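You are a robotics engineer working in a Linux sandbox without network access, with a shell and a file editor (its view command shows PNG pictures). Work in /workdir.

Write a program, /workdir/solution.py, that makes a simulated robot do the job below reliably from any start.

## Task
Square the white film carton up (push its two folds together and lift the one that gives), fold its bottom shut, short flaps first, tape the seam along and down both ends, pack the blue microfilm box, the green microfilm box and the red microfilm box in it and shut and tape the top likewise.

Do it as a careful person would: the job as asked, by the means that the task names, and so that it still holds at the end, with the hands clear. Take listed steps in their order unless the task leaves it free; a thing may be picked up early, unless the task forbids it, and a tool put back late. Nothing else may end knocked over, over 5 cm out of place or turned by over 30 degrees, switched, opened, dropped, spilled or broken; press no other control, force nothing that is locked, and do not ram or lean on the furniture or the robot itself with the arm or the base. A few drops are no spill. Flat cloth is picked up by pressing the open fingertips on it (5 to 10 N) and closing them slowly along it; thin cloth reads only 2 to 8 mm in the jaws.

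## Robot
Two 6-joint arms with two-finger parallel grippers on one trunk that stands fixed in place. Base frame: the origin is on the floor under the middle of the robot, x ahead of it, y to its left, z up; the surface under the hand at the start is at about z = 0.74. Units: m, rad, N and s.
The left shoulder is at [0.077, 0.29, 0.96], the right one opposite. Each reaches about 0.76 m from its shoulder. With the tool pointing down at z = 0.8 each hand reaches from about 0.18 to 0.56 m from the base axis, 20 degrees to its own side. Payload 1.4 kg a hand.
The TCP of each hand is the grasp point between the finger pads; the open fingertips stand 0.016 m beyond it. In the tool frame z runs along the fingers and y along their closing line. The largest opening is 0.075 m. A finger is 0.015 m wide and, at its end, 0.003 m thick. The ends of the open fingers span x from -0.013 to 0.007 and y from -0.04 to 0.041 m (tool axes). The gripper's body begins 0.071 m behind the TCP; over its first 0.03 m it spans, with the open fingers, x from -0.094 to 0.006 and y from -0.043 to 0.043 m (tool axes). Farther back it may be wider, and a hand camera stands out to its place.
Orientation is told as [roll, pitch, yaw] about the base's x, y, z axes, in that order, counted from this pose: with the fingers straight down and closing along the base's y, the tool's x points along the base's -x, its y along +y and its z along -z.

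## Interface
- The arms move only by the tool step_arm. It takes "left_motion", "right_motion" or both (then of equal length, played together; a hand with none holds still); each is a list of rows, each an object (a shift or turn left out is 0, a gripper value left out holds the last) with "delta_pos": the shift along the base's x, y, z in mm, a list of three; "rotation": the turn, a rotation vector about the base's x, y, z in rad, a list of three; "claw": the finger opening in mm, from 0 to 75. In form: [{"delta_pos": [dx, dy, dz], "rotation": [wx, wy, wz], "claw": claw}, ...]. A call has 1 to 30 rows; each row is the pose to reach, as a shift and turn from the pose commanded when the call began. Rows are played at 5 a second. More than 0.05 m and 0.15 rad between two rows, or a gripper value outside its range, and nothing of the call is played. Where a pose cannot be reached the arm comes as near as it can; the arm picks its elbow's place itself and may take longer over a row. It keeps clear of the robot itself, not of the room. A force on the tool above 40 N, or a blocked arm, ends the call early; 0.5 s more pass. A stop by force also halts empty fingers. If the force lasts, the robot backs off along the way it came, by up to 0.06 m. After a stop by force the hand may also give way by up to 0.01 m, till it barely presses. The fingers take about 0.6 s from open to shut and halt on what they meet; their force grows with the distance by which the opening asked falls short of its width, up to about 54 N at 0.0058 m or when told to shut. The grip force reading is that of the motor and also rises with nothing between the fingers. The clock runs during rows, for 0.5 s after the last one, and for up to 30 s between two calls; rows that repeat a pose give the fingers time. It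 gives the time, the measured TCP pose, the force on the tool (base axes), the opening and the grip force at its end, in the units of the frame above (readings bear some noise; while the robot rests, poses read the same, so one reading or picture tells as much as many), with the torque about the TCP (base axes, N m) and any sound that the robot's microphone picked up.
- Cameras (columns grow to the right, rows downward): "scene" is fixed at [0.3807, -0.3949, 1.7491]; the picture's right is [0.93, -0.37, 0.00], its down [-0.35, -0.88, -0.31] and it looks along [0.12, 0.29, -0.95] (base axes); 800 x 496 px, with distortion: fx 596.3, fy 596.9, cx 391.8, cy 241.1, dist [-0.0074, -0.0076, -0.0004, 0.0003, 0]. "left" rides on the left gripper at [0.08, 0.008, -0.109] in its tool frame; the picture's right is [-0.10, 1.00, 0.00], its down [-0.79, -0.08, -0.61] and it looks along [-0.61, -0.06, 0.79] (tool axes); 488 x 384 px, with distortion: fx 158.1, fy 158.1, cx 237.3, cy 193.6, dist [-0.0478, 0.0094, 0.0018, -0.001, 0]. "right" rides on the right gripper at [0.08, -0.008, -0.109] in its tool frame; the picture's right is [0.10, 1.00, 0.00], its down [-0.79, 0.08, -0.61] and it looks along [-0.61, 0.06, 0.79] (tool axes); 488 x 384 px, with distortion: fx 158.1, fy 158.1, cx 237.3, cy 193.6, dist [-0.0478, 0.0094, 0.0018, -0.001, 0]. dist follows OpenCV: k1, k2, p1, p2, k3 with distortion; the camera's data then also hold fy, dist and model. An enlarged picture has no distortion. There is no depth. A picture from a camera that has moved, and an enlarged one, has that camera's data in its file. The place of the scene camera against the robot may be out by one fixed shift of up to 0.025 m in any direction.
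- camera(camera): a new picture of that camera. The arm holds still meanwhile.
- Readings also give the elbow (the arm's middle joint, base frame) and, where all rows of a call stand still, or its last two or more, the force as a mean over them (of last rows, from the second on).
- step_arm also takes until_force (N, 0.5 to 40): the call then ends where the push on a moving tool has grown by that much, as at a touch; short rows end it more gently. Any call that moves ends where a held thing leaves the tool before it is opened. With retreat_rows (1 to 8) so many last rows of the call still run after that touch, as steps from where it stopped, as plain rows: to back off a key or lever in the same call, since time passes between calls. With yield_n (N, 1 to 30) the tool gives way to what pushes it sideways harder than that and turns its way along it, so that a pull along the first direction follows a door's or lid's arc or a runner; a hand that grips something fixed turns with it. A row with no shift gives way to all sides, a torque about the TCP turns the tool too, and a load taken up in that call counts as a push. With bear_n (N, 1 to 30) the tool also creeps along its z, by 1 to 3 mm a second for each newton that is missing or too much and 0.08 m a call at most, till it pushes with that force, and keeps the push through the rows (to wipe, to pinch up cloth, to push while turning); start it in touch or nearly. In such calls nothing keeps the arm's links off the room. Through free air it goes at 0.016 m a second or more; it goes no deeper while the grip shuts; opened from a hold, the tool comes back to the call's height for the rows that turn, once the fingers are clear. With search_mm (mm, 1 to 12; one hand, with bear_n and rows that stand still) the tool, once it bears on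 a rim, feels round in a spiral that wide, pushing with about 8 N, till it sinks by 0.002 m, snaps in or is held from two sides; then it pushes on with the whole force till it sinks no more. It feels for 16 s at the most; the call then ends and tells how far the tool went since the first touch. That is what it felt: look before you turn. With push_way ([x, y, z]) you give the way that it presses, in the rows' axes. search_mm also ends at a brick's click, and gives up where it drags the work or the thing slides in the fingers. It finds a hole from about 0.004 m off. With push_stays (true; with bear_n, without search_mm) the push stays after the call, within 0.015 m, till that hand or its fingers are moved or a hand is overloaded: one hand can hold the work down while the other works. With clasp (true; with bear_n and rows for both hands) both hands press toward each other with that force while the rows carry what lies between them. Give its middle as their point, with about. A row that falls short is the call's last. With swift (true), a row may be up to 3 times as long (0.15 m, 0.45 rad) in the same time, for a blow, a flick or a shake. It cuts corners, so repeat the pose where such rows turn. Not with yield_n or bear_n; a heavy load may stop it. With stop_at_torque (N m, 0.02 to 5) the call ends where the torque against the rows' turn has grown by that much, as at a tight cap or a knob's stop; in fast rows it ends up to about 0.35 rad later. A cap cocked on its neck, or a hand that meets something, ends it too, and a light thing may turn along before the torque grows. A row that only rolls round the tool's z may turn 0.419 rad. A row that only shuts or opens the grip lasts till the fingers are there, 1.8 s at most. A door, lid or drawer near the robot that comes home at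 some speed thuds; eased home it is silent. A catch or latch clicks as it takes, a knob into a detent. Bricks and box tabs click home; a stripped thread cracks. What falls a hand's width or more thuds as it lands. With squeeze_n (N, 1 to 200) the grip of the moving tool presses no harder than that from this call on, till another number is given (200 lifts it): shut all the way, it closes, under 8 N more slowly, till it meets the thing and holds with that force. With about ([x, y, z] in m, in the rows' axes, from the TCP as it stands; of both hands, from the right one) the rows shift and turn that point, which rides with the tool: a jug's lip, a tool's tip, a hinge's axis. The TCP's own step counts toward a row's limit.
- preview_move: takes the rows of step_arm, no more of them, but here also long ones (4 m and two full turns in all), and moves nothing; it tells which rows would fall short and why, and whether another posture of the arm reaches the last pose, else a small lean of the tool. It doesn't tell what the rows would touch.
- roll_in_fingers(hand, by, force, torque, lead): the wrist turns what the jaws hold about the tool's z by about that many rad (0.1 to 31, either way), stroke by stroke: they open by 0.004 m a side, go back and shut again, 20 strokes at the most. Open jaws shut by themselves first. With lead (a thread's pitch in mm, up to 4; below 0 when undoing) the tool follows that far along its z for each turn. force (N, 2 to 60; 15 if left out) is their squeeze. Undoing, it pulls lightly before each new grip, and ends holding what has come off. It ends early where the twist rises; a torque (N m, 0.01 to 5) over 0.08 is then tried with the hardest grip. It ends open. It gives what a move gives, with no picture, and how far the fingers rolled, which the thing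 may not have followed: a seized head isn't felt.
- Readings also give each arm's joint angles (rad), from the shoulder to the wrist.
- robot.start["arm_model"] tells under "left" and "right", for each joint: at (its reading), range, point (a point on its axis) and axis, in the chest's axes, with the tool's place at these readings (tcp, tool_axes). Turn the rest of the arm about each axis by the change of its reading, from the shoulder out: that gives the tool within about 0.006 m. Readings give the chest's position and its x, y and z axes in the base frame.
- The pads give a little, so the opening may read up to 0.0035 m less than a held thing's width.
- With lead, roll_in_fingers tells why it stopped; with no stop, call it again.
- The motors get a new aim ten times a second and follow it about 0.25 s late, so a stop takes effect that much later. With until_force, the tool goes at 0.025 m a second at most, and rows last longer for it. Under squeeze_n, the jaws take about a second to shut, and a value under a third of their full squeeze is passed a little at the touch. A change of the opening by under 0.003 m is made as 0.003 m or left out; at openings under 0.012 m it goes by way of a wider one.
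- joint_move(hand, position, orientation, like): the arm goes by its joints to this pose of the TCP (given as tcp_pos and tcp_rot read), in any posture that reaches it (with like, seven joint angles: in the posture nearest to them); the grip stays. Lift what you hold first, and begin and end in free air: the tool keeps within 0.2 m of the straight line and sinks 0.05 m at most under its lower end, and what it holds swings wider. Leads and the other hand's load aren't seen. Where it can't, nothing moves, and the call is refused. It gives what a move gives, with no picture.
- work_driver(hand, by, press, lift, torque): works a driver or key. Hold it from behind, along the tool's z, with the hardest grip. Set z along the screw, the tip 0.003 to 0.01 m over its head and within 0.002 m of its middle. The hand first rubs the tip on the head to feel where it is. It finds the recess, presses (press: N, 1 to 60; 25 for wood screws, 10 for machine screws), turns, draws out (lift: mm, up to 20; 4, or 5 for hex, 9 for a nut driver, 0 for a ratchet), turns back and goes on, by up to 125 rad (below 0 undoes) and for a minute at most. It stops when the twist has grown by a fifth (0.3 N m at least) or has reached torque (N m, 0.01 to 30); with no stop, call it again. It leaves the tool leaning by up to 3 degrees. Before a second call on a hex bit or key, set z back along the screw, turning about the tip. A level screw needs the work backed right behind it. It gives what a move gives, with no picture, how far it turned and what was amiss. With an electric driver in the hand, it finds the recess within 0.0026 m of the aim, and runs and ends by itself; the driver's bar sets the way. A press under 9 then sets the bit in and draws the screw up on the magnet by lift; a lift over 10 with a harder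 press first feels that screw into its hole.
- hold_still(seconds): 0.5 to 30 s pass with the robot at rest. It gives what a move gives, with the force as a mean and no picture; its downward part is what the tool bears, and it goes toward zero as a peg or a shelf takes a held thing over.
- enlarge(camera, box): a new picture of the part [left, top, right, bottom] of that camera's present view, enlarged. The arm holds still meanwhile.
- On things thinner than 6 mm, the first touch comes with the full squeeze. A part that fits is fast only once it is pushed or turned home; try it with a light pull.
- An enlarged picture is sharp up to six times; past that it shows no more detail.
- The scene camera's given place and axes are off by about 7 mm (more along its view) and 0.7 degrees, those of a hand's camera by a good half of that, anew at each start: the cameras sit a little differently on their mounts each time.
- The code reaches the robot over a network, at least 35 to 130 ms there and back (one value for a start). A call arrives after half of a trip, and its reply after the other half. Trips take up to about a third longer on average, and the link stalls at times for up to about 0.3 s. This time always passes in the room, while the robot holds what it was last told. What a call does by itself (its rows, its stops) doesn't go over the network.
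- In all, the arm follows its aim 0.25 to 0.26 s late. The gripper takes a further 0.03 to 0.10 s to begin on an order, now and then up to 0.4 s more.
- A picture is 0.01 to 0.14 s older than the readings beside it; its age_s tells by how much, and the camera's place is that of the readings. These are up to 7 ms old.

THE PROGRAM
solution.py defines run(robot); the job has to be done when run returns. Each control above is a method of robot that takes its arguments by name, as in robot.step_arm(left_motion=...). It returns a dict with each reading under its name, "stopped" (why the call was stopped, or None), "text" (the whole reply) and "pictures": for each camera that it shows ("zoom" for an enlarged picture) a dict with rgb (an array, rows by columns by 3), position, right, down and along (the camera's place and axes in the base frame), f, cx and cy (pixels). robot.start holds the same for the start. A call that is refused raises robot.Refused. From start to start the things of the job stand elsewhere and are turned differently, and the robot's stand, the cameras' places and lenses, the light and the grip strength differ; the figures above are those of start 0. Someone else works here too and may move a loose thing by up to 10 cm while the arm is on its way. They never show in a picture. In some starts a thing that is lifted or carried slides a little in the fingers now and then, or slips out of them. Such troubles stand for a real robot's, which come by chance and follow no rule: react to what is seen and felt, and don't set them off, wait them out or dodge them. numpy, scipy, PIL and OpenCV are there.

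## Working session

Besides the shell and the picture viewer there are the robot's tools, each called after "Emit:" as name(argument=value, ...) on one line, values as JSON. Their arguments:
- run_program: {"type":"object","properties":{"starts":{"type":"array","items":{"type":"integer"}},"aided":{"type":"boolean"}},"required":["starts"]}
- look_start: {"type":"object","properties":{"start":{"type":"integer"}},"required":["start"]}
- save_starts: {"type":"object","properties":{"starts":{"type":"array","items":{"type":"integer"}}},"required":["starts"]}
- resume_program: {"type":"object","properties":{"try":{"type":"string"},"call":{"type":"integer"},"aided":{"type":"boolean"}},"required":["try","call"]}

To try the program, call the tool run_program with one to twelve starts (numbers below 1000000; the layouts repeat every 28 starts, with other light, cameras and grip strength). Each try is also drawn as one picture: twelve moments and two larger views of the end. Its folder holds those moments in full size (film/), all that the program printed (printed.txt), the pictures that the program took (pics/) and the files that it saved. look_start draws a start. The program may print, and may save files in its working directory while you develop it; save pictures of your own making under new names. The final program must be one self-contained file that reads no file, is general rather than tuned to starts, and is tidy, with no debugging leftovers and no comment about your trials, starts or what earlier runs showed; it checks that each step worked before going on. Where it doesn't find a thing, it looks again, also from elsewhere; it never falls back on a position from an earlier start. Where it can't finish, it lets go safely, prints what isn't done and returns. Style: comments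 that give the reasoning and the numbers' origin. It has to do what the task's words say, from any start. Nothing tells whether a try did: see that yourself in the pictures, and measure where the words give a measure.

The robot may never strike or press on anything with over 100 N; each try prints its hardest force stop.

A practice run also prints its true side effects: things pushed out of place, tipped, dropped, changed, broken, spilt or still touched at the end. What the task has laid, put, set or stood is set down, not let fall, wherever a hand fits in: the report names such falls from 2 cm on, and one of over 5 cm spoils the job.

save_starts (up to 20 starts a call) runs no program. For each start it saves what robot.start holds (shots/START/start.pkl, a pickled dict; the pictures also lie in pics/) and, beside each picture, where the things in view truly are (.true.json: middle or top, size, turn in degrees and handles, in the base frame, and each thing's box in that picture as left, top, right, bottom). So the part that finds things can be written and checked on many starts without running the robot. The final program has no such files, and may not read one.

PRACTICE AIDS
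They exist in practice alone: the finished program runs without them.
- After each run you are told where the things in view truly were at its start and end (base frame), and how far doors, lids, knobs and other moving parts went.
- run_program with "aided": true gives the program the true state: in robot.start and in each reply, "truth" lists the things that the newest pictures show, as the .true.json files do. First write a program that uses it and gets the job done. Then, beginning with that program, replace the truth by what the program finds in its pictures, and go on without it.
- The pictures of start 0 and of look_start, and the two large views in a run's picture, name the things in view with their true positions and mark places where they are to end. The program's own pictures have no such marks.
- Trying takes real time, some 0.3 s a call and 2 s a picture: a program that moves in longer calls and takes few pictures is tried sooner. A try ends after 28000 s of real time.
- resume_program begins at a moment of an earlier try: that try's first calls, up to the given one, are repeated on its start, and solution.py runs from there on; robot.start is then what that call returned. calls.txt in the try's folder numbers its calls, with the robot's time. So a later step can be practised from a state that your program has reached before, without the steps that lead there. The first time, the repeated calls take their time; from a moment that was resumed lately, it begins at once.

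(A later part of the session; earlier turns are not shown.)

```bash
cd /workdir && ls && wc -l p/*.py && cat p/40_eyes.py
```

```text
__pycache__
cal.pkl
cal.py
cal2.py
cal3.py
cal4.py
cal5.py
d
dev.py
dry.py
dry2.py
e1.py
ed.py
fl.py
lay.py
lay0.py
layouts.pkl
layouts0.pkl
lg.sh
mk.py
old
ov.py
p
p_bak086
p_bak087
p_bak088
pics
rd.py
runs
sh.py
shots
sm.sh
solution.py
src
st2.py
st3.py
start0
t1.py
t10.py
t11.py
t2.py
t3.py
t4.py
t5.py
t6.py
t7.py
t9.py
tg.py
tl.py
tp.py
tr.py
v
   102 p/00_geo.py
   174 p/10_arm.py
   216 p/20_hands.py
   193 p/30_things.py
   204 p/35_view.py
    77 p/37_fit.py
   296 p/40_eyes.py
   171 p/50_carry.py
    87 p/55_tape.py
   553 p/60_job.py
  2073 total


# ---------------------------------------------------------------- finding things

LABEL = block(pose(EZ * BOX[2]), (0.042, 0.0135, 0))
# For either side on which the gun may lie: its pose, and the shape and colours of what shows of its head.
GUN_SIDES = [(np.eye(4), drum(ROLL, ROLL_R, 0.024), ["orange", "red"]),
             (UPSIDE_DOWN, np.array([(x, y, -0.027) for x, y in ((0.146, -0.055), (0.07, 0.02), (-0.04, 0.02), (-0.04, -0.036))]),
              ["white"])]
LEAFLET = {"sheet": (pose([-0.02, 0, 0.1325], rot(EY, rad(30))), (0.002, 0.21, 0.153)),
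           "foot": (pose([0, 0, 0.001]), (0.0965, 0.21, 0.001))}
WORK_AREA = np.array([(x, y, TABLE + 0.03) for x in np.linspace(0.25, 0.65, 5) for y in np.linspace(-0.5, 0.35, 8)])
HAND_EYE, HAND_SIGHT = (0.08, 0, -0.109), (-0.61, 0, 0.79)     # a hand's camera in the tool frame
LEAFLET_PARTS = [block(*plate) for plate in LEAFLET.values()]


def carton_parts(carton):
    return [block(*plate) for plate in carton.plates().values()]


def turned(x, y, z, count, period):
    return [flat_pose(x, y, period * k / count, z) for k in range(count)]


def spot_box(view, colour, level=TABLE):
    """The pose of the upright box of this colour, or None. It has a white label on its top and on each
    large face. Glare can take the colour out of the top, so the labels count most."""
    def labels(T):
        facing = np.sign(np.dot(view.T[:3, 3] - T[:3, 3], T[:3, 1]))
        return [app(T, LABEL), block(T @ pose([0, facing * BOX[1], 0.008]), (0.041, 0, 0.026))]

    own, white = view.colour[colour], view.colour["white"]
    _, numbers, stats, _ = cv2.connectedComponentsWithStats(white.astype(np.uint8), connectivity=4)
    best, found = 0.25, None
    for patch in patches(grown(grown(own, 4), -4), 40)[:3]:
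        spots = [view.on_level(patch.mean(0), level + height)[:2] for height in (BOX[2], 2 * BOX[2])]
        if not (0.1 < spots[0][0] < 0.9 and -0.3 < spots[0][1] < 0.8):      # farther right lies the red gun
            continue
        # A label is white amid the colour, or a small patch of white beside it; carton and floor are large.
        guesses = [T for spot in spots for T in turned(*spot, level + BOX[2], 6, np.pi)]
        hull, size = view.fill(patch), view.area(block(guesses[0], BOX))
        label = white & (hull | (stats[numbers, cv2.CC_STAT_AREA] < size) & grown(hull, int(size ** 0.5 / 2)))
        body = (1.5 * own - 0.5 * view.colour["table"] - 0.3 * white).astype(np.float32)
        T = fit_pose(view, [(body, placed([block(np.eye(4), BOX)])),
                            (np.where(label, 1.5, -1.0).astype(np.float32) - body, labels)], guesses, 4)
        top, whole = view.cover([app(T, LABEL)]), view.cover([block(T, BOX)])
        if top.sum() > 50 and grown(whole, 3)[patch[:, 1], patch[:, 0]].mean() > 0.7:
            quality = white[top].mean() - white[grown(top, 3) & ~grown(top, 1)].mean()
            quality *= min(1.0, own[whole].mean() / 0.15)
            if quality > best:
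                best, found = quality, T
    return found


def spot_gun(view, others, near=None):
    """The pose of the tape gun, or None. Its red handle may stick out over the table's edge. At the end of
    that shows the roll with its red hub or, if the gun is upside down, a grey plate."""
    colour, hidden, grip = view.colour, view.cover(others), block(*HANDLE)
    handle = (colour["red"].astype(np.float32) - (colour["table"] | colour["white"] & ~view.open)) * ~hidden
    spots = [view.on_level(patch, TABLE + 0.04).mean(0)[:2] for patch in patches(grown(handle > 0, -1), 60)]
    spots = [p for p in spots if 0.05 < p[0] < 0.95 and -1.0 < p[1] < 0.5][:3]
    best, found = 0.3, None
    for side, head, colours in GUN_SIDES:
        guesses = [T @ side @ pose(-part) for p in spots for part in (ROLL, grip.mean(0))
                   for T in turned(*p, TABLE + GUN_HALF[2], 16, 2 * np.pi)]
        if not guesses or near is not None and near[2, 2] * side[2, 2] < 0:
            continue
        votes = view.votes(colours, hidden)
        guesses.sort(key=lambda T: -view.total(votes, [app(T, head)]) - 2 * view.total(handle, [app(T, grip)]))
        T = fit_pose(view, [(votes, placed([app(side, head)])), (2 * handle, placed([app(side, grip)]))], guesses[:12], 4) @ side
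        shares = view.share(votes, app(T, head)), view.share(handle, app(T, grip))
        log("      side", side[2, 2], np.round(shares, 2), xy_yaw(T))  #D
        if min(shares) > best:
            best, found = min(shares), T
    return found


def sight_gaps(eye, points, balls):
    """By how much the line of sight from each point to the eye passes the nearest ball."""
    way = (eye - points) / np.linalg.norm(eye - points, axis=1, keepdims=True)
    d = balls[None, :, :3] - points[:, None]
    along = np.maximum((d * way[:, None]).sum(2, keepdims=True), 0)
    return (np.linalg.norm(d - along * way[:, None], axis=2) - balls[:, 3]).min(1)


class Eyes(Hands):
    """Where the things are, and the looking that keeps this up to date."""

    def __init__(self, robot):
        super().__init__(robot)
        self.eye = np.array(robot.start["pictures"]["scene"]["position"])
        # From each camera's given pose to its true one; for a hand's camera in the tool frame.
        self.fix = {camera: np.eye(4) for camera in ("scene", *HANDS)}
        self.front = self.left_edge = 0.38     # till measured: what the table covers in any case
        self.calibrated = False
        self.carton = self.leaflet = None
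        self.loose = {}                    # poses of the gun and of the boxes, by colour, while on the table

    def things(self):
        """Everything known to be on the table, as boxes."""
        things = {"%s %d" % (name, i): (T @ at, half) for name, T in self.loose.items()
                  for i, (at, half) in enumerate(KINDS[name].blocks)}
        if self.leaflet is not None:
            things.update({"leaflet " + name: (self.leaflet @ T, half) for name, (T, half) in LEAFLET.items()})
        if self.carton is not None:
            things.update({"carton " + name: plate for name, plate in self.carton.plates().items()})
        return things

    def obstacles(self):
        fixed = {"table": (pose([0.7, 0, TABLE - 0.05]), (0.54, 1, 0.05)),
                 "stand": (pose([0, 0, TABLE - 0.05]), (0.2, 0.7, 0.05)),
                 "shoulders": (pose([0, 0, 0.8]), (0.145, 0.7, 0.045)),      # as far as the robot keeps clear of them
                 "trunk": (pose([-0.1, 0, 1.0]), (0.1, 0.1, 0.8))}
        if not self.calibrated:            # nothing is well located yet: keep above the boxes' height and near
            fixed["unknown"] = (pose([0.7, 0, TABLE]), (0.54, 1, 2 * BOX[2] + 0.005))
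            fixed["beyond"] = (pose([0.85, 0, TABLE]), (0.25, 1, 0.3))
        return {**fixed, **self.things()}

    def arm_balls(self):
        return np.vstack([self.arm[h].balls(self.joints(h), self.shape(h)) for h in HANDS])

    def view(self, camera="scene"):
        picture = self.robot.camera(camera=camera)["pictures"][camera]
        fix = self.fix[camera] if camera == "scene" else self.at(camera) @ self.fix[camera] @ inv(self.read(camera))
        return View(picture, fix, self.bare)

    def spot(self, name, camera, near=None):
        """The pose of a loose thing in a new picture, or None. A box is the same turned round, so it is told
        as near to `near`."""
        view = self.view(camera)
        if name == "gun":
            return spot_gun(view, [block(*box) for key, box in self.things().items() if not key.startswith(name)], near)
        T = spot_box(view, name)
        if T is not None and near is not None and np.dot(T[:3, 0], near[:3, 0]) < 0:
            return T @ flat_pose(0, 0, np.pi)
        return T

    def bare(self, view):
        on_table = (view.x > self.front + 0.02) & (view.x < 0.85) & (view.y < self.left_edge - 0.02) & (view.y > -0.7)
        return on_table & ~view.cover([block(*box) for box in self.things().values()])

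    def carton_votes(self, view):
        """Votes for card, leaving out the arms and the other things. The arms' white covers are wider than
        the balls that stand for them, so white near an arm doesn't count."""
        others = view.cover([block(*box) for name, box in self.things().items() if not name.startswith("carton")])
        arms = self.arm_balls()
        return view.votes(["white", "orange"], grown(others, 3) | view.cover_balls(arms, 0.008), grown(others, 12)
                          | view.cover_balls(arms[arms[:, 3] >= 0.04], 0.04) | view.cover_balls(arms, 0.018))

    def step_aside(self, points=WORK_AREA):
        """Swing each free arm to where it hides the fewest of the points from the scene camera."""
        for hand in [h for h in HANDS if h not in self.pressing]:
            def hiding(q):
                return (sight_gaps(self.eye, points, self.arm[hand].balls(q, self.shape(hand))) < 0.025).mean()

            places = [pose(self.arm[hand].point[0] * [1, 1, 0], rot(EZ, SIDE[hand] * rad(heading)))
                      @ pose([0.22, 0, 1.02], DOWN) for heading in (45, 70, 100)]
            shares = [hiding(self.arm[hand].ik(T)) for T in places]
            if hiding(self.joints(hand)) > min(shares) + 0.05:
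                self.travel(hand, places[int(np.argmin(shares))])

    def postures(self, hand, empty, count=8):
        """Postures as unlike each other as can be, in which the scene camera sees the fingertips against
        a plain background, and the hand's camera looks down on as much of the carton's outline as it can."""
        plain = cv2.blur((empty.colour["table"] | empty.colour["white"] & empty.open).astype(np.float32), (41, 41))
        outline = app(self.carton.place @ pose(-WIDE * EY), [p * SHEET for p in np.mgrid[-1:2, -1:2, :1].T[0].reshape(-1, 3)])
        arm, room, body, dice, found = self.arm[hand], self.room(), gripper_balls(0.0), np.random.default_rng(0), []
        for _ in range(4000):
            tip = dice.uniform([0.3, -0.15, 0.88], [0.56, 0.35, 1.0]) * [1, SIDE[hand], 1]
            heading, lean, roll = rad(dice.uniform([-120, 15, -180], [120, 85, 180]))
            T = tip_pose(tip, rot(EZ, heading) @ rot(EY, -lean) @ DOWN @ rot(EZ, roll))
            u, v = np.clip(empty.px(tip), 0, np.array(empty.shape[::-1]) - 1).astype(int)
            if plain[v, u] < 0.95 or abs(np.dot(unit(tip - self.eye), T[:3, 2])) > 0.77 or arm.slack(T) < 0.1:
                continue
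            balls = arm.balls(arm.ik(T), body)
            hiding = arm.balls(arm.ik(T), body[body[:, 2] < -0.04])
            if room.gaps(balls).min() > 0.025 and sight_gaps(self.eye, tip[None], hiding)[0] > 0.025:
                rays = outline - app(T, HAND_EYE)
                rays /= np.linalg.norm(rays, axis=1, keepdims=True)
                seen = (rays @ T[:3, :3] @ HAND_SIGHT > 0.64) & (rays[:, 2] < -0.45)
                found.append((seen.sum(), arm.ik(T)))
        found = [q for _, q in sorted(found, key=lambda item: -item[0])[:max(3 * count, len(found) // 3)]]
        chosen = found[:1]
        while 0 < len(chosen) < min(count, len(found)):
            chosen.append(max(found, key=lambda q: np.linalg.norm((q - chosen) * [2, 1.5, 1.5, 1, 1, 0.7], axis=1).min()))
        return [arm.fk(q) for q in sorted(chosen, key=lambda q: q[5])]

    def calibrate(self):
        """The joints' zeros are out by up to some degrees, which puts the fingertips as much as 15 mm from
        where they are read, and the scene camera is out by up to 30 mm. So these are measured first."""
        self.step_aside()
        self.read_table(self.view())
        empty = self.find_carton()
        sightings = Sightings(self.model, empty, self.carton.place)
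        for hand in HANDS:
            self.withdraw(OTHER[hand])
            for T in self.postures(hand, empty):
                with suppress(Failed):         # a posture that can't be reached or shows nothing is left out
                    self.travel(hand, T, 0.0)
                    self.wait(0.5)
                    posture = hand, self.joints(hand), self.read(hand)
                    pixel = find_tips(self.view(), empty, self.read(hand))
                    if pixel is not None:
                        sightings.tips.append((posture, pixel))
                    sightings.add_outline(self.view(hand), posture)
        self.step_aside()
        self.check_carton()
        if len(sightings.tips) < 5:
            raise Failed("the scene camera does not show the fingertips")
        solution = sightings.solve()
        dev_calibration(self, sightings, solution)  #D
        if np.median(np.linalg.norm(sightings.misfits(solution)[1], axis=1)) > 3:
            raise Failed("the cameras do not agree on where the fingertips are")
        self.fix["scene"], _, zeros, mounts = sightings.unpack(solution)
        for hand in HANDS:
            self.fix[hand] = mounts[hand]
            self.set_zeros(hand, zeros[hand])
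        self.calibrated = True

    def read_table(self, view):
        """The table's edges, the flat carton and the leaflet: the near and the far one of two pale patches."""
        self.carton = self.leaflet = None
        outline = view.on_level(view.outline, TABLE)
        self.front, self.left_edge = min(outline[:, 0].min(), 0.38), max(outline[:, 1].max(), 0.38)
        votes = self.carton_votes(view)
        pale = [view.on_level(patch, TABLE)[:, :2] for patch in patches(grown(grown(votes > 0, 2), -7), 2500)]
        pale.sort(key=lambda patch: patch[:, 0].mean())
        if not pale:
            raise Failed("the carton is not in view")
        if len(pale) > 1:
            far = np.vstack(pale[1:])
            guesses = [flat_pose(far[:, 0].min() + 0.1, np.median(far[:, 1]) + dy, 0, TABLE) for dy in (-0.08, 0, 0.08)]
            near = view.cover([np.c_[pale[0], np.full(len(pale[0]), TABLE)]])
            self.leaflet = fit_pose(view, [(votes * ~grown(near, 10), placed(LEAFLET_PARTS))], guesses)
        # Flat, the carton reaches from its lower long wall to the right, so its middle lies WIDE to that side.
        middle, (width, height), angle = cv2.minAreaRect(pale[0].astype(np.float32))
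        yaw = wrap(rad(angle + 90 * (width > height)), np.pi)
        self.carton = Carton(flat_pose(*middle, yaw, TABLE) @ pose(EY * WIDE), square=FLAT)

    def fit_carton(self, view, shapes, wide=False):
        """Of these cartons, the one that fits the picture best when shifted and turned on the table."""
        votes = self.carton_votes(view)
        fitted = []
        for carton in shapes:
            parts = carton_parts(replace(carton, place=np.eye(4)))
            guesses = [carton.place @ flat_pose(0, 0, turn) for turn in ((0, -0.3, 0.3) if wide else (0,))]
            fitted.append(replace(carton, place=fit_pose(view, [(votes, placed(parts))], guesses)))
        best = max(fitted, key=lambda carton: view.total(votes, carton_parts(carton)))
        return best, view.match(votes, carton_parts(best))

    def find_carton(self, *shapes):
        """Take a clear look at the carton, which has its known shape or one of those given."""
        shapes = shapes or [self.carton]
        for points in (np.vstack(carton_parts(shapes[0])), WORK_AREA):
            self.step_aside(points)
            view = self.view()
            carton, (borne_out, gainsaid) = self.fit_carton(view, shapes, True)
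            log("    carton", xy_yaw(carton.place), carton.square, carton.standing, round(borne_out, 2), round(gainsaid, 2))  #D
            if borne_out > 0.3 and gainsaid < 0.25:
                self.carton = carton
                return view
        raise Failed("the carton is not seen as it should be")

    def check_carton(self):
        """With the hands about to touch it, make sure that nobody has moved the carton meanwhile."""
        view = self.view()
        votes, fitted = self.carton_votes(view), self.fit_carton(view, [self.carton])[0]
        gain = view.total(votes, carton_parts(fitted)) - view.total(votes, carton_parts(self.carton))
        shift, turn = apart(fitted.place, self.carton.place)
        log("    check", round(shift, 3), round(turn, 3), round(gain))  #D
        if (shift > 0.012 or turn > rad(4)) and gain > 600:      # pixels: 0.17 m of outline, 10 mm out
            raise Failed("the carton has moved")

    def find(self, name):
        """Look for a loose thing with the scene camera, then from above with a hand's."""
        hand = KINDS[name].hand
        self.loose.pop(name, None)
        for place in KINDS[name].lookouts:
            if place is None:
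                self.step_aside()
            else:
                R = rot(EZ, SIDE[hand] * rad(20)) @ rot(EY, -rad(15)) @ axes(-EZ, -SIDE[hand] * EY)
                self.travel(hand, pose(place, R), JAWS_OPEN)
            T = self.spot(name, hand if place else "scene")
            if T is not None:
                self.loose[name] = T
                return
        raise Failed("the %s is not to be seen" % KINDS[name].title)

    def check_boxes(self, view):
        """Follow boxes that have been moved: those where the table now shows in their place."""
        for colour in COLOURS:
            if colour in self.loose:
                inside = grown(view.cover([block(self.loose[colour], BOX)]), -3)
                if (view.colour["table"] & inside).sum() > 0.3 * inside.sum():
                    self.find(colour)
```

```bash
cd /workdir && grep -n "def spot_gun" -A75 p/*.py | cut -d- -f2- | head -120; cat tg.py
```

```text
p/40_eyes.py:55:def spot_gun(view, others, near=None):
56-    """The pose of the tape gun, or None. Its red handle may stick out over the table's edge. At the end of
57-    that shows the roll with its red hub or, if the gun is upside down, a grey plate."""
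58-    colour, hidden, grip = view.colour, view.cover(others), block(*HANDLE)
59-    handle = (colour["red"].astype(np.float32) - (colour["table"] | colour["white"] & ~view.open)) * ~hidden
60-    spots = [view.on_level(patch, TABLE + 0.04).mean(0)[:2] for patch in patches(grown(handle > 0, -1), 60)]
61-    spots = [p for p in spots if 0.05 < p[0] < 0.95 and -1.0 < p[1] < 0.5][:3]
62-    best, found = 0.3, None
63-    for side, head, colours in GUN_SIDES:
64-        guesses = [T @ side @ pose(-part) for p in spots for part in (ROLL, grip.mean(0))
65-                   for T in turned(*p, TABLE + GUN_HALF[2], 16, 2 * np.pi)]
66-        if not guesses or near is not None and near[2, 2] * side[2, 2] < 0:
67-            continue
68-        votes = view.votes(colours, hidden)
69-        guesses.sort(key=lambda T: -view.total(votes, [app(T, head)]) - 2 * view.total(handle, [app(T, grip)]))
70-        T = fit_pose(view, [(votes, placed([app(side, head)])), (2 * handle, placed([app(side, grip)]))], guesses[:12], 4) @ side
71-        shares = view.share(votes, app(T, head)), view.share(handle, app(T, grip))
72-        log("      side", side[2, 2], np.round(shares, 2), xy_yaw(T))  #D
73-        if min(shares) > best:
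74-            best, found = min(shares), T
75-    return found
76-
77-
78-def sight_gaps(eye, points, balls):
79-    """By how much the line of sight from each point to the eye passes the nearest ball."""
80-    way = (eye - points) / np.linalg.norm(eye - points, axis=1, keepdims=True)
81-    d = balls[None, :, :3] - points[:, None]
82-    along = np.maximum((d * way[:, None]).sum(2, keepdims=True), 0)
83-    return (np.linalg.norm(d - along * way[:, None], axis=2) - balls[:, 3]).min(1)
84-
85-
86-class Eyes(Hands):
87-    """Where the things are, and the looking that keeps this up to date."""
88-
89-    def __init__(self, robot):
90-        super().__init__(robot)
91-        self.eye = np.array(robot.start["pictures"]["scene"]["position"])
92-        # From each camera's given pose to its true one; for a hand's camera in the tool frame.
93-        self.fix = {camera: np.eye(4) for camera in ("scene", *HANDS)}
94-        self.front = self.left_edge = 0.38     # till measured: what the table covers in any case
95-        self.calibrated = False
96-        self.carton = self.leaflet = None
97-        self.loose = {}                    # poses of the gun and of the boxes, by colour, while on the table
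98-
99-    def things(self):
100-        """Everything known to be on the table, as boxes."""
101-        things = {"%s %d" % (name, i): (T @ at, half) for name, T in self.loose.items()
102-                  for i, (at, half) in enumerate(KINDS[name].blocks)}
103-        if self.leaflet is not None:
104-            things.update({"leaflet " + name: (self.leaflet @ T, half) for name, (T, half) in LEAFLET.items()})
105-        if self.carton is not None:
106-            things.update({"carton " + name: plate for name, plate in self.carton.plates().items()})
107-        return things
108-
109-    def obstacles(self):
110-        fixed = {"table": (pose([0.7, 0, TABLE - 0.05]), (0.54, 1, 0.05)),
111-                 "stand": (pose([0, 0, TABLE - 0.05]), (0.2, 0.7, 0.05)),
112-                 "shoulders": (pose([0, 0, 0.8]), (0.145, 0.7, 0.045)),      # as far as the robot keeps clear of them
113-                 "trunk": (pose([-0.1, 0, 1.0]), (0.1, 0.1, 0.8))}
114-        if not self.calibrated:            # nothing is well located yet: keep above the boxes' height and near
115-            fixed["unknown"] = (pose([0.7, 0, TABLE]), (0.54, 1, 2 * BOX[2] + 0.005))
116-            fixed["beyond"] = (pose([0.85, 0, TABLE]), (0.25, 1, 0.3))
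117-        return {**fixed, **self.things()}
118-
119-    def arm_balls(self):
120-        return np.vstack([self.arm[h].balls(self.joints(h), self.shape(h)) for h in HANDS])
121-
122-    def view(self, camera="scene"):
123-        picture = self.robot.camera(camera=camera)["pictures"][camera]
124-        fix = self.fix[camera] if camera == "scene" else self.at(camera) @ self.fix[camera] @ inv(self.read(camera))
125-        return View(picture, fix, self.bare)
126-
127-    def spot(self, name, camera, near=None):
128-        """The pose of a loose thing in a new picture, or None. A box is the same turned round, so it is told
129-        as near to `near`."""
130-        view = self.view(camera)
exec(open('/workdir/dev.py').read())
LOG=[]
def log(*a): LOG.append(a)
for r in sys.argv[1:]:
    seen=set()
    for c in pics(r):
        cam=c['file'].split('_')[-1][:-4]
        if cam not in ('right','scene') or c['tag']=='finding the things' and c['t']<100: continue
        t=[x for x in c['reply']['truth'] if 'gun' in x['name']]
        B=pickle.loads(c['belief'])
        t=t[0] if t else None; key=(cam,t and tuple(np.round(t['centre'],2)),tuple(np.round(c['reply']['right_tcp_pos'],1)) if t else c['tag'])
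        if 'right' in B['held'] or key in seen or cam=='scene' and t and sum(k[:2]==key[:2] for k in seen)>1: continue
        seen.add(key)
        try: b,p,v=view_at(c)
        except Failed: continue
        LOG.clear(); t0=time.time(); T=spot_gun(v,[block(*x) for k,x in b.things().items() if not k.startswith('gun')])
        if not t:
            if T is not None: print(r[-3:],cam,'%.0f'%c['t'],'FALSE',xy_yaw(T),T[2,2],[l[2].tolist() for l in LOG])
            continue
        print(r[-3:],cam,'%.0f'%c['t'],t['yaw'],t['tilt'],'->',None if T is None else ((1e3*(T[:2,3]-t['centre'][:2])).round().tolist(),round(np.degrees(wrap(yaw_of(T)-rad(t['yaw'])))),round(T[2,2])),[l[2].tolist() for l in LOG],'%.1fs'%(time.time()-t0))
```

```bash
cd /workdir && cat p/35_view.py && cat p/50_carry.py
```

```text
# ---------------------------------------------------------------- pictures

CORNERS = np.array([(x, y, z) for x in (-1, 1) for y in (-1, 1) for z in (-1, 1)], float)


def block(T, half):
    return app(T, CORNERS * half)


def drum(middle, radius, half):
    return np.array([middle + radius * rot(EZ, a)[:, 0] + z * EZ
                     for a in np.arange(20) * np.pi / 10 for z in (-half, half)])


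def placed(parts):
    return lambda T: [app(T, part) for part in parts]


def grown(mask, pixels):
    """A mask made larger by so many pixels, or smaller if below zero."""
    disc = cv2.getStructuringElement(cv2.MORPH_ELLIPSE, (2 * abs(pixels) + 1,) * 2)
    return (cv2.dilate if pixels > 0 else cv2.erode)(mask.astype(np.uint8), disc) > 0


def patches(mask, least):
    """The pixels of each connected patch of at least that many, the largest first."""
    _, labels, stats, _ = cv2.connectedComponentsWithStats(mask.astype(np.uint8))
    area = stats[1:, cv2.CC_STAT_AREA]
    return [np.argwhere(labels == i + 1)[:, ::-1] for i in np.argsort(-area) if area[i] >= least]


class View:
    """A picture freed of its distortion and sorted into colours.

    Colours are told by two log ratios, blue to red and green to both, which shade does not change. They
    are counted from the table's, which takes out the camera's cast. On that scale card and labels lie at
    (-0.45, 0), the boxes at (0.6, 0), (-0.2, 0.5) and (-1.6, -0.5), and tape at (-1.65, 0.1); the limits
    below lie about halfway between."""

    def __init__(self, picture, fix, bare):
        """bare(view) gives pixels that should mostly show the bare table."""
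        self.K = np.array([[picture["f"], 0, picture["cx"]], [0, picture.get("fy", picture["f"]), picture["cy"]],
                           [0, 0, 1]])
        self.T = fix @ pose(picture["position"], axes(picture["along"], picture["right"]))
        rgb = cv2.undistort(picture["rgb"], self.K, np.array(picture.get("dist", np.zeros(5)), float))
        rgb = cv2.GaussianBlur(rgb.astype(np.float32), (0, 0), 0.7)
        self.light = rgb.max(2)
        self.edges = cv2.Canny(rgb[..., 0].astype(np.uint8), 30, 60, L2gradient=True) > 0
        self.shape = self.light.shape
        self.x, self.y, _ = self.on_level(np.dstack(np.indices(self.shape)[::-1]), TABLE).transpose(2, 0, 1)
        red, green, blue = np.log(rgb + 6).transpose(2, 0, 1)
        values = np.dstack([blue - red, green - (red + blue) / 2, self.light])
        sample = values[bare(self) & (self.light > 50)]
        if len(sample) < 300:
            raise Failed("the table is not in view")
        sample = sample[np.abs(sample[:, 0] - np.percentile(sample[:, 0], 75)) < 0.2]      # the bluer part
        u, v, light = (values - np.median(sample, 0) * [1, 1, 0]).transpose(2, 0, 1)
        light /= np.median(sample[:, 2])
        lit, plain = light > 0.22, np.abs(v) < 0.14
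        self.blueness = u
        self.colour = {"table": lit & plain & (u > -0.23) & (u < 0.3),
                       "white": (light > 0.42) & plain & (u < -0.23) & (u > -0.9),
                       "blue": lit & plain & (u > 0.36),
                       "green": lit & (v > 0.24) & (u > -0.8),
                       "red": lit & (v < -0.22) & (u < -0.7),
                       "orange": lit & (v > -0.2) & (u < -1.0)}
        # The floor is as pale as card and the furniture as brown as tape, so only the table's outline counts.
        near = (self.x > 0.1) & (self.x < 1.2) & (np.abs(self.y) < 1.1)
        found = patches(grown(self.colour["table"] & near, -2), 100)
        if not found:
            raise Failed("the table is not in view")
        self.outline = cv2.convexHull(np.vstack([p for p in found if len(p) > len(found[0]) / 30]))[:, 0]
        self.open = self.fill(self.outline)

    def fill(self, pixels):
        return cv2.fillConvexPoly(np.zeros(self.shape, np.uint8), cv2.convexHull(pixels), 1) > 0

    def px(self, points):
        c = (np.asarray(points, float) - self.T[:3, 3]) @ self.T[:3, :3]
        return c[..., :2] / np.maximum(c[..., 2:], 0.01) * self.K[[0, 1], [0, 1]] + self.K[:2, 2]

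    def on_level(self, pixels, z):
        """Where the rays through these pixels come down to the height z."""
        flat = (np.asarray(pixels, float) - self.K[:2, 2]) / self.K[[0, 1], [0, 1]]
        rays = flat @ self.T[:3, :2].T + self.T[:3, 2]
        return self.T[:3, 3] + rays * (z - self.T[2, 3]) / np.minimum(rays[..., 2:], -1e-3)

    def cover(self, parts):
        """The pixels that these convex parts fill."""
        mask = np.zeros(self.shape, np.uint8)
        for part in parts:
            corners = np.rint(16 * np.clip(self.px(part), -2000, 2000)).astype(np.int32)
            cv2.fillConvexPoly(mask, cv2.convexHull(corners), 1, shift=4)
        return mask.view(bool)

    def cover_balls(self, balls, extra):
        mask = np.zeros(self.shape, np.uint8)
        depth = (balls[:, :3] - self.T[:3, 3]) @ self.T[:3, 2]
        for (u, v), radius, d in zip(self.px(balls[:, :3]), balls[:, 3], depth):
            if d > 0.05:
                cv2.circle(mask, (int(u), int(v)), int((radius + extra) * self.K[0, 0] / d), 1, -1)
        return mask.view(bool)

    def votes(self, wanted, hidden=False, doubtful=False):
        """+1 where a pixel speaks for a thing of the wanted colours, -1 where the table shows, else 0."""
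        plus = np.any([self.colour[name] for name in wanted], axis=0) & self.open & np.logical_not(doubtful)
        return (plus.astype(np.float32) - self.colour["table"]) * np.logical_not(hidden)

    def total(self, votes, parts):
        corners = [np.clip(self.px(part), -2000, 2000) for part in parts]
        every = np.vstack(corners)
        low = np.maximum(every.min(0), 0).astype(int)
        high = np.maximum(every.max(0) + 2, 0).astype(int)
        votes = votes[low[1]:high[1], low[0]:high[0]]
        if not votes.size:
            return 0.0
        mask = np.zeros(votes.shape, np.uint8)
        for c in corners:
            cv2.fillConvexPoly(mask, cv2.convexHull(np.rint(16 * (c - low)).astype(np.int32)), 1, shift=4)
        return cv2.mean(votes, mask)[0] * cv2.countNonZero(mask)

    def share(self, votes, part):
        """The mean vote over as much of a part as is in the picture; a half if next to none is."""
        inside = self.cover([part])
        return (votes[inside].sum() + 15) / (inside.sum() + 30)

    def area(self, part):
        return cv2.contourArea(cv2.convexHull(self.px(part).astype(np.float32))) + 1

    def match(self, votes, parts):
        """Shares of the parts' outline where the picture bears it out, and where it speaks against it."""
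        inside = self.cover(parts)
        width = max(2, int(math.sqrt(inside.sum()) / 30))
        rim, ring = grown(inside, -width) & ~grown(inside, -2 * width), grown(inside, 2 * width) & ~grown(inside, width)
        if rim.sum() < 20 or ring.sum() < 20:
            return 0.0, 1.0
        return (min((votes[rim] > 0).mean(), (votes[ring] < 0).mean()),
                (votes[rim] < 0).mean() + (votes[ring] > 0).mean())


def climb(score, start, steps, rounds=5):
    """The best score near start and where it is, in steps that are halved from round to round. Each step
    from start costs a few pixels' worth, so that what the picture can't tell stays as it was."""
    start, steps = np.array(start, float), np.array(steps, float)
    best, value = start, score(start)
    moves = [s * e for e in np.diag(steps) for s in (-1, 1)]
    moves += [a + b for a in moves[:2] for b in moves[2:4]]
    for halving in range(rounds):
        better = True
        while better:
            better = False
            for move in moves:
                trial = best + move / 2 ** halving
                result = score(trial) - 3 * np.linalg.norm((trial - start) / steps)
                if result > value:
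                    best, value, better = trial, result, True
    return value, best


def xy_yaw(T):
    return np.array([T[0, 3], T[1, 3], yaw_of(T)])


def fit_pose(view, terms, guesses, rounds=5):
    """The pose on a level, starting from each of the guesses, at which the parts of all terms (pairs of
    votes and a function giving the parts for a pose) gather the most votes."""
    z = guesses[0][2, 3]

    def score(p):
        T = flat_pose(*p, z)
        return sum(view.total(votes, parts(T)) for votes, parts in terms)

    rough = max((climb(score, xy_yaw(T), (0.016, 0.016, 0.16), 2) for T in guesses), key=lambda r: r[0])[1]
    return flat_pose(*climb(score, rough, (0.008, 0.008, 0.08), rounds)[1], z)


def find_tips(view, empty, T):
    """The pixel at which the shut fingertips of a tool, read to be at T, truly show; None if unsure.
    Fingers are what is no longer blue over the table, or far darker than any shadow over card."""
    wedge = app(T, [(x, s * half, z) for z, slant, half in ((0.016, -0.0035, 0.002), (0, -0.019, 0.004))
                    for x in (slant, 0.007) for s in (-1, 1)])
    tip = view.px(app(T, TIP))
    along = unit(tip - view.px(T[:3, 3]))
    mm = view.K[0, 0] / np.linalg.norm(app(T, TIP) - view.T[:3, 3]) / 1000

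    def end(pixels):
        reach = pixels @ along
        middle = pixels[reach > reach.max() - 5 * mm].mean(0)
        return middle + along * (reach.max() - middle @ along)

    blue, card = grown(empty.colour["table"], -1), empty.colour["white"] & empty.open
    fingers = blue & (view.blueness < empty.blueness - 0.12) | card & (view.light < 0.62 * empty.light)
    # The camera may be out by 25 + 7 mm, and by 0.7 degrees at a metre.
    near = cv2.circle(np.zeros(view.shape, np.uint8), tip.astype(int), int(75 * mm), 1, -1) > 0
    found = patches(grown(grown(fingers & near, 1), -1), 150 * mm * mm)
    if not found:
        return None
    point = end(found[0])
    ahead = cv2.circle(np.zeros(view.shape, np.uint8), point.astype(int), int(8 * mm), 1, -1) > 0
    if (near & (blue | card))[ahead].mean() < 0.9:
        return None
    return tip + point - end(np.argwhere(view.cover([wedge]))[:, ::-1]) + 0.5 * along


# ---------------------------------------------------------------- taking and setting down

HOVER = 0.065                              # from here the hand's camera shows the whole thing between the fingers
# Grips in the order of preference. Far things are only reached with a leaning or tilted hand.
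GUN_GRIPS = [gun_grip(flip, x, lean, side + tilt) for x in (-0.07, -0.055, -0.1, -0.125) for tilt in (0, 15, -15, 30, -30)
             for lean in (0, 15, -15, 30, -30, 45) for flip in (-1, 1) for side in (0, 180)]
GUN_GRIPS = [grip for grip in GUN_GRIPS if Room({"head": HEAD}).gaps(moved_balls(grip, gripper_balls(JAWS_OPEN)))[0] > 0.003]
TAPING_GRIP = gun_grip(1, -0.05)           # near the roll, so that the roller's lever on the wrist is short
TURNING_GRIP = -0.125                      # so near the handle's end that this swings through between the fingers
TURNING_PLACE = flat_pose(0.55, -0.49, rad(155), TABLE + GUN_HALF[2])      # of that grip; the best for the arm's joints
# For packing, the hand is straight and set toward the camera's side, which must pass outside the near flap.
PACKING_GRIPS = [box_grip(flip, 0.018 * flip, 0, tilt) for tilt in (0, 12, -12) for flip in (1, -1)]
BOX_GRIPS = [box_grip(flip, x, lean, tilt, 0.02) for tilt in (0, 10, -10, 20, -20, 30, -30, 40, -40)
             for lean in (0, 20, -20, 40, -40, 60, -60) for x in (0, -0.022, 0.022) for flip in (1, -1)]


def settled(grip):
    """Jaws that shut askew on a light thing turn it square to them."""
    return pose(grip[:3, 3], axes(grip[:3, 2] * [1, 0, 1], grip[:3, 0]))


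class Carrier(Eyes):
    """Takes loose things and sets them down."""

    def __init__(self, robot):
        super().__init__(robot)
        self.held = {}                     # hand: name, grip and where the thing was taken from
        self.home = {}                     # where each thing was first taken from

    def fits(self, name, T, grip, room, least=0.012):
        """Whether the open hand can come down to this grip on the thing at T, and lift it."""
        poses = [T @ grip, backed(T @ grip, HOVER), raised(T @ grip, 0.035)]
        return self.clearance(KINDS[name].hand, poses, gripper_balls(JAWS_OPEN), room, 0.08) > least

    def take(self, name, choose):
        """Grip a thing as choose(pose) says and lift it a little. The hand's camera has the last word on
        where it is, as it may have been moved while the arm was on its way."""
        kind = KINDS[name]
        hand = kind.hand
        for _ in range(6):
            if name not in self.loose:
                self.find(name)
            before = self.loose[name]
            grip = choose(before)
            self.travel(hand, backed(before @ grip, HOVER), JAWS_OPEN, margin=0.02)
            seen = self.spot(name, hand, before)
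            log("    take", name, xy_yaw(before), seen is not None and xy_yaw(seen))  #D
            if seen is None:
                del self.loose[name]
                continue
            shift, turn = apart(before, seen)
            if shift > 0.035 or turn > rad(20):
                self.loose[name] = seen
                continue
            T = self.loose[name] = between(before, seen, 0.9 if name == "gun" else 0.6)
            if not all(self.arm[hand].ik(P) is not None for P in (T @ grip, raised(T @ grip, 0.034))):
                continue
            self.move(hand, [backed(T @ grip, HOVER - 0.015), T @ grip], step=0.012, turn=0.06, rest=1)
            self.jaws(hand, 0.0, squeeze_n=kind.squeeze)
            self.wait(0.5)
            log("    width", self.width(hand))  #D
            if not -0.006 < self.width(hand) - kind.width < 0.016:
                self.jaws(hand, JAWS_OPEN)
                self.move(hand, backed(T @ grip, HOVER), step=0.02)
                continue
            self.held[hand] = name, settled(grip), self.loose.pop(name)
            self.home.setdefault(name, T)
            self.carry(hand, settled(grip), kind.balls, kind.weight, kind.middle)
            self.move(hand, self.pushing(hand, raised(T @ grip, 0.03)), step=0.01, rest=2)
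            self.check_grip(hand)
            return
        raise Failed("the %s could not be gripped" % kind.title)

    def check_grip(self, hand):
        kind = KINDS[self.held[hand][0]]
        if self.width(hand) < kind.width - 0.008:
            raise Failed("the %s has slipped out of the fingers" % kind.title)

    def set_down(self, hand, T):
        """Stand what the hand holds at T. It aims 3 mm low, so that the thing rests before the jaws open."""
        name, grip, _ = self.held[hand]
        self.travel(hand, raised(T @ grip, 0.03), margin=0.02, step=0.03)
        self.check_grip(hand)
        self.move(hand, self.pushing(hand, raised(T @ grip, -0.003)), step=0.008, rest=2)
        self.release(hand)
        self.move(hand, T @ grip, JAWS_OPEN, rest=3)
        self.loose[name] = T
        self.move(hand, backed(T @ grip, HOVER), step=0.02)
        seen = self.spot(name, hand, T)
        log("    set", name, xy_yaw(T), seen is not None and xy_yaw(seen))  #D
        if seen is None or apart(seen, T)[0] > 0.025 or apart(seen, T)[1] > rad(15):
            self.find(name)

    def release(self, hand):
        del self.held[hand]
        self.carry(hand)

    def shift(self, name, grips, places, stops=()):
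        """Move a thing to the first of the places to which a grip can bring it, else to the first such stop."""
        chosen = []

        def choose(T):
            chosen[:] = (self.plan_shift(name, T, grips, [places], 0.012)
                         or self.plan_shift(name, T, grips, [places] + [[stop] for stop in stops], 0.003))
            if not chosen:
                raise Failed("no grip reaches the " + KINDS[name].title)
            return chosen[0]

        self.take(name, choose)
        self.set_down(KINDS[name].hand, chosen[1])

    def plan_shift(self, name, T, grips, choices, least):
        """A grip, and a place from the first of these lists that has one within that grip's reach."""
        room = self.room([name])
        grips = [grip for grip in grips if self.fits(name, T, grip, room, least)]
        return next(((grip, place) for places in choices for grip in grips for place in places
                     if self.fits(name, place, settled(grip), room, least)), ())

    def free(self, name, places, gap):
        """Those of the places at which the thing keeps this gap to all others."""
        room = self.room([name, "table", "stand"])
        return [T for T in places if room.gaps(moved_balls(T, KINDS[name].balls)).min() > gap]

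    def bring_gun(self, places):
        """Lay the gun at one of these places. After a fall it may lie any way round, and the wrist can't
        turn it right round at once; then it is laid down in between."""
        for _ in range(7):
            if "gun" not in self.loose:
                self.find("gun")
            T = self.loose["gun"]
            side = UPSIDE_DOWN if T[2, 2] < 0 else np.eye(4)
            goals = [TURNING_PLACE @ side @ pose([-TURNING_GRIP, -HANDLE_Y, 0])] if T[2, 2] < 0 else places
            if not any(close_to(T, goal, 0.022, 10) for goal in goals):
                stops = [flat_pose(0.46, -0.53, yaw_of(goals[0]) + rad(turn), T[2, 3]) @ side
                         for turn in (0, 40, -40, 80, -80, 120, -120, 160, -160)]
                self.shift("gun", GUN_GRIPS, goals, [S for S in self.free("gun", stops, 0.015) if not close_to(S, T, 0.03, 20)])
            elif goals is places:
                return
            else:
                self.turn_gun_over()
        raise Failed("the tape gun does not stay where it is laid")

    def turn_gun_over(self):
        """Raise the handle till the gun hangs from it, swing the roller past the vertical, and lay the gun
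        down on its other side. All the while it pivots between the pads."""
        tilt = 180 * (self.loose["gun"][2, 2] < 0)
        self.take("gun", lambda T: gun_grip(1, TURNING_GRIP, -22, tilt))
        _, grip, T = self.held["right"]
        plane = flat_pose(*app(T, (TURNING_GRIP, HANDLE_Y, 0))[:2], yaw_of(T), T[2, 3])
        length = GUN_HALF[0] - TURNING_GRIP

        def tool(along, up, lean):
            return backed(plane @ pose([along, 0, up], rot(EY, -rad(lean)) @ axes(-EZ, EX)), -0.008)

        self.carry("right")
        # Held with 15 N it hangs within 10 degrees of the vertical; the full grip bears it 35 degrees out.
        self.move("right", tool(0, length, -40), 0.0, step=0.012, rest=3, squeeze_n=15)
        self.view(); self.view("right")  #D
        self.jaws("right", 0.0, squeeze_n=200)
        self.move("right", tool(0, length, -75), turn=0.05, rest=2)
        self.view(); self.view("right")  #D
        self.check_grip("right")
        self.move("right", [tool(0.8 * length * (math.sin(a) - math.sin(rad(25))),
                                 length * math.cos(a) - GUN_HALF[2] * (1 - math.sin(a)), np.interp(a, rad([25, 90]), [-75, -15]))
                            for a in rad(np.linspace(25, 90, 8))], step=0.01, turn=0.05, rest=2)
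        self.release("right")
        self.jaws("right", JAWS_OPEN)
        self.move("right", backed(self.aim["right"], HOVER), step=0.02)
        self.find("gun")
```

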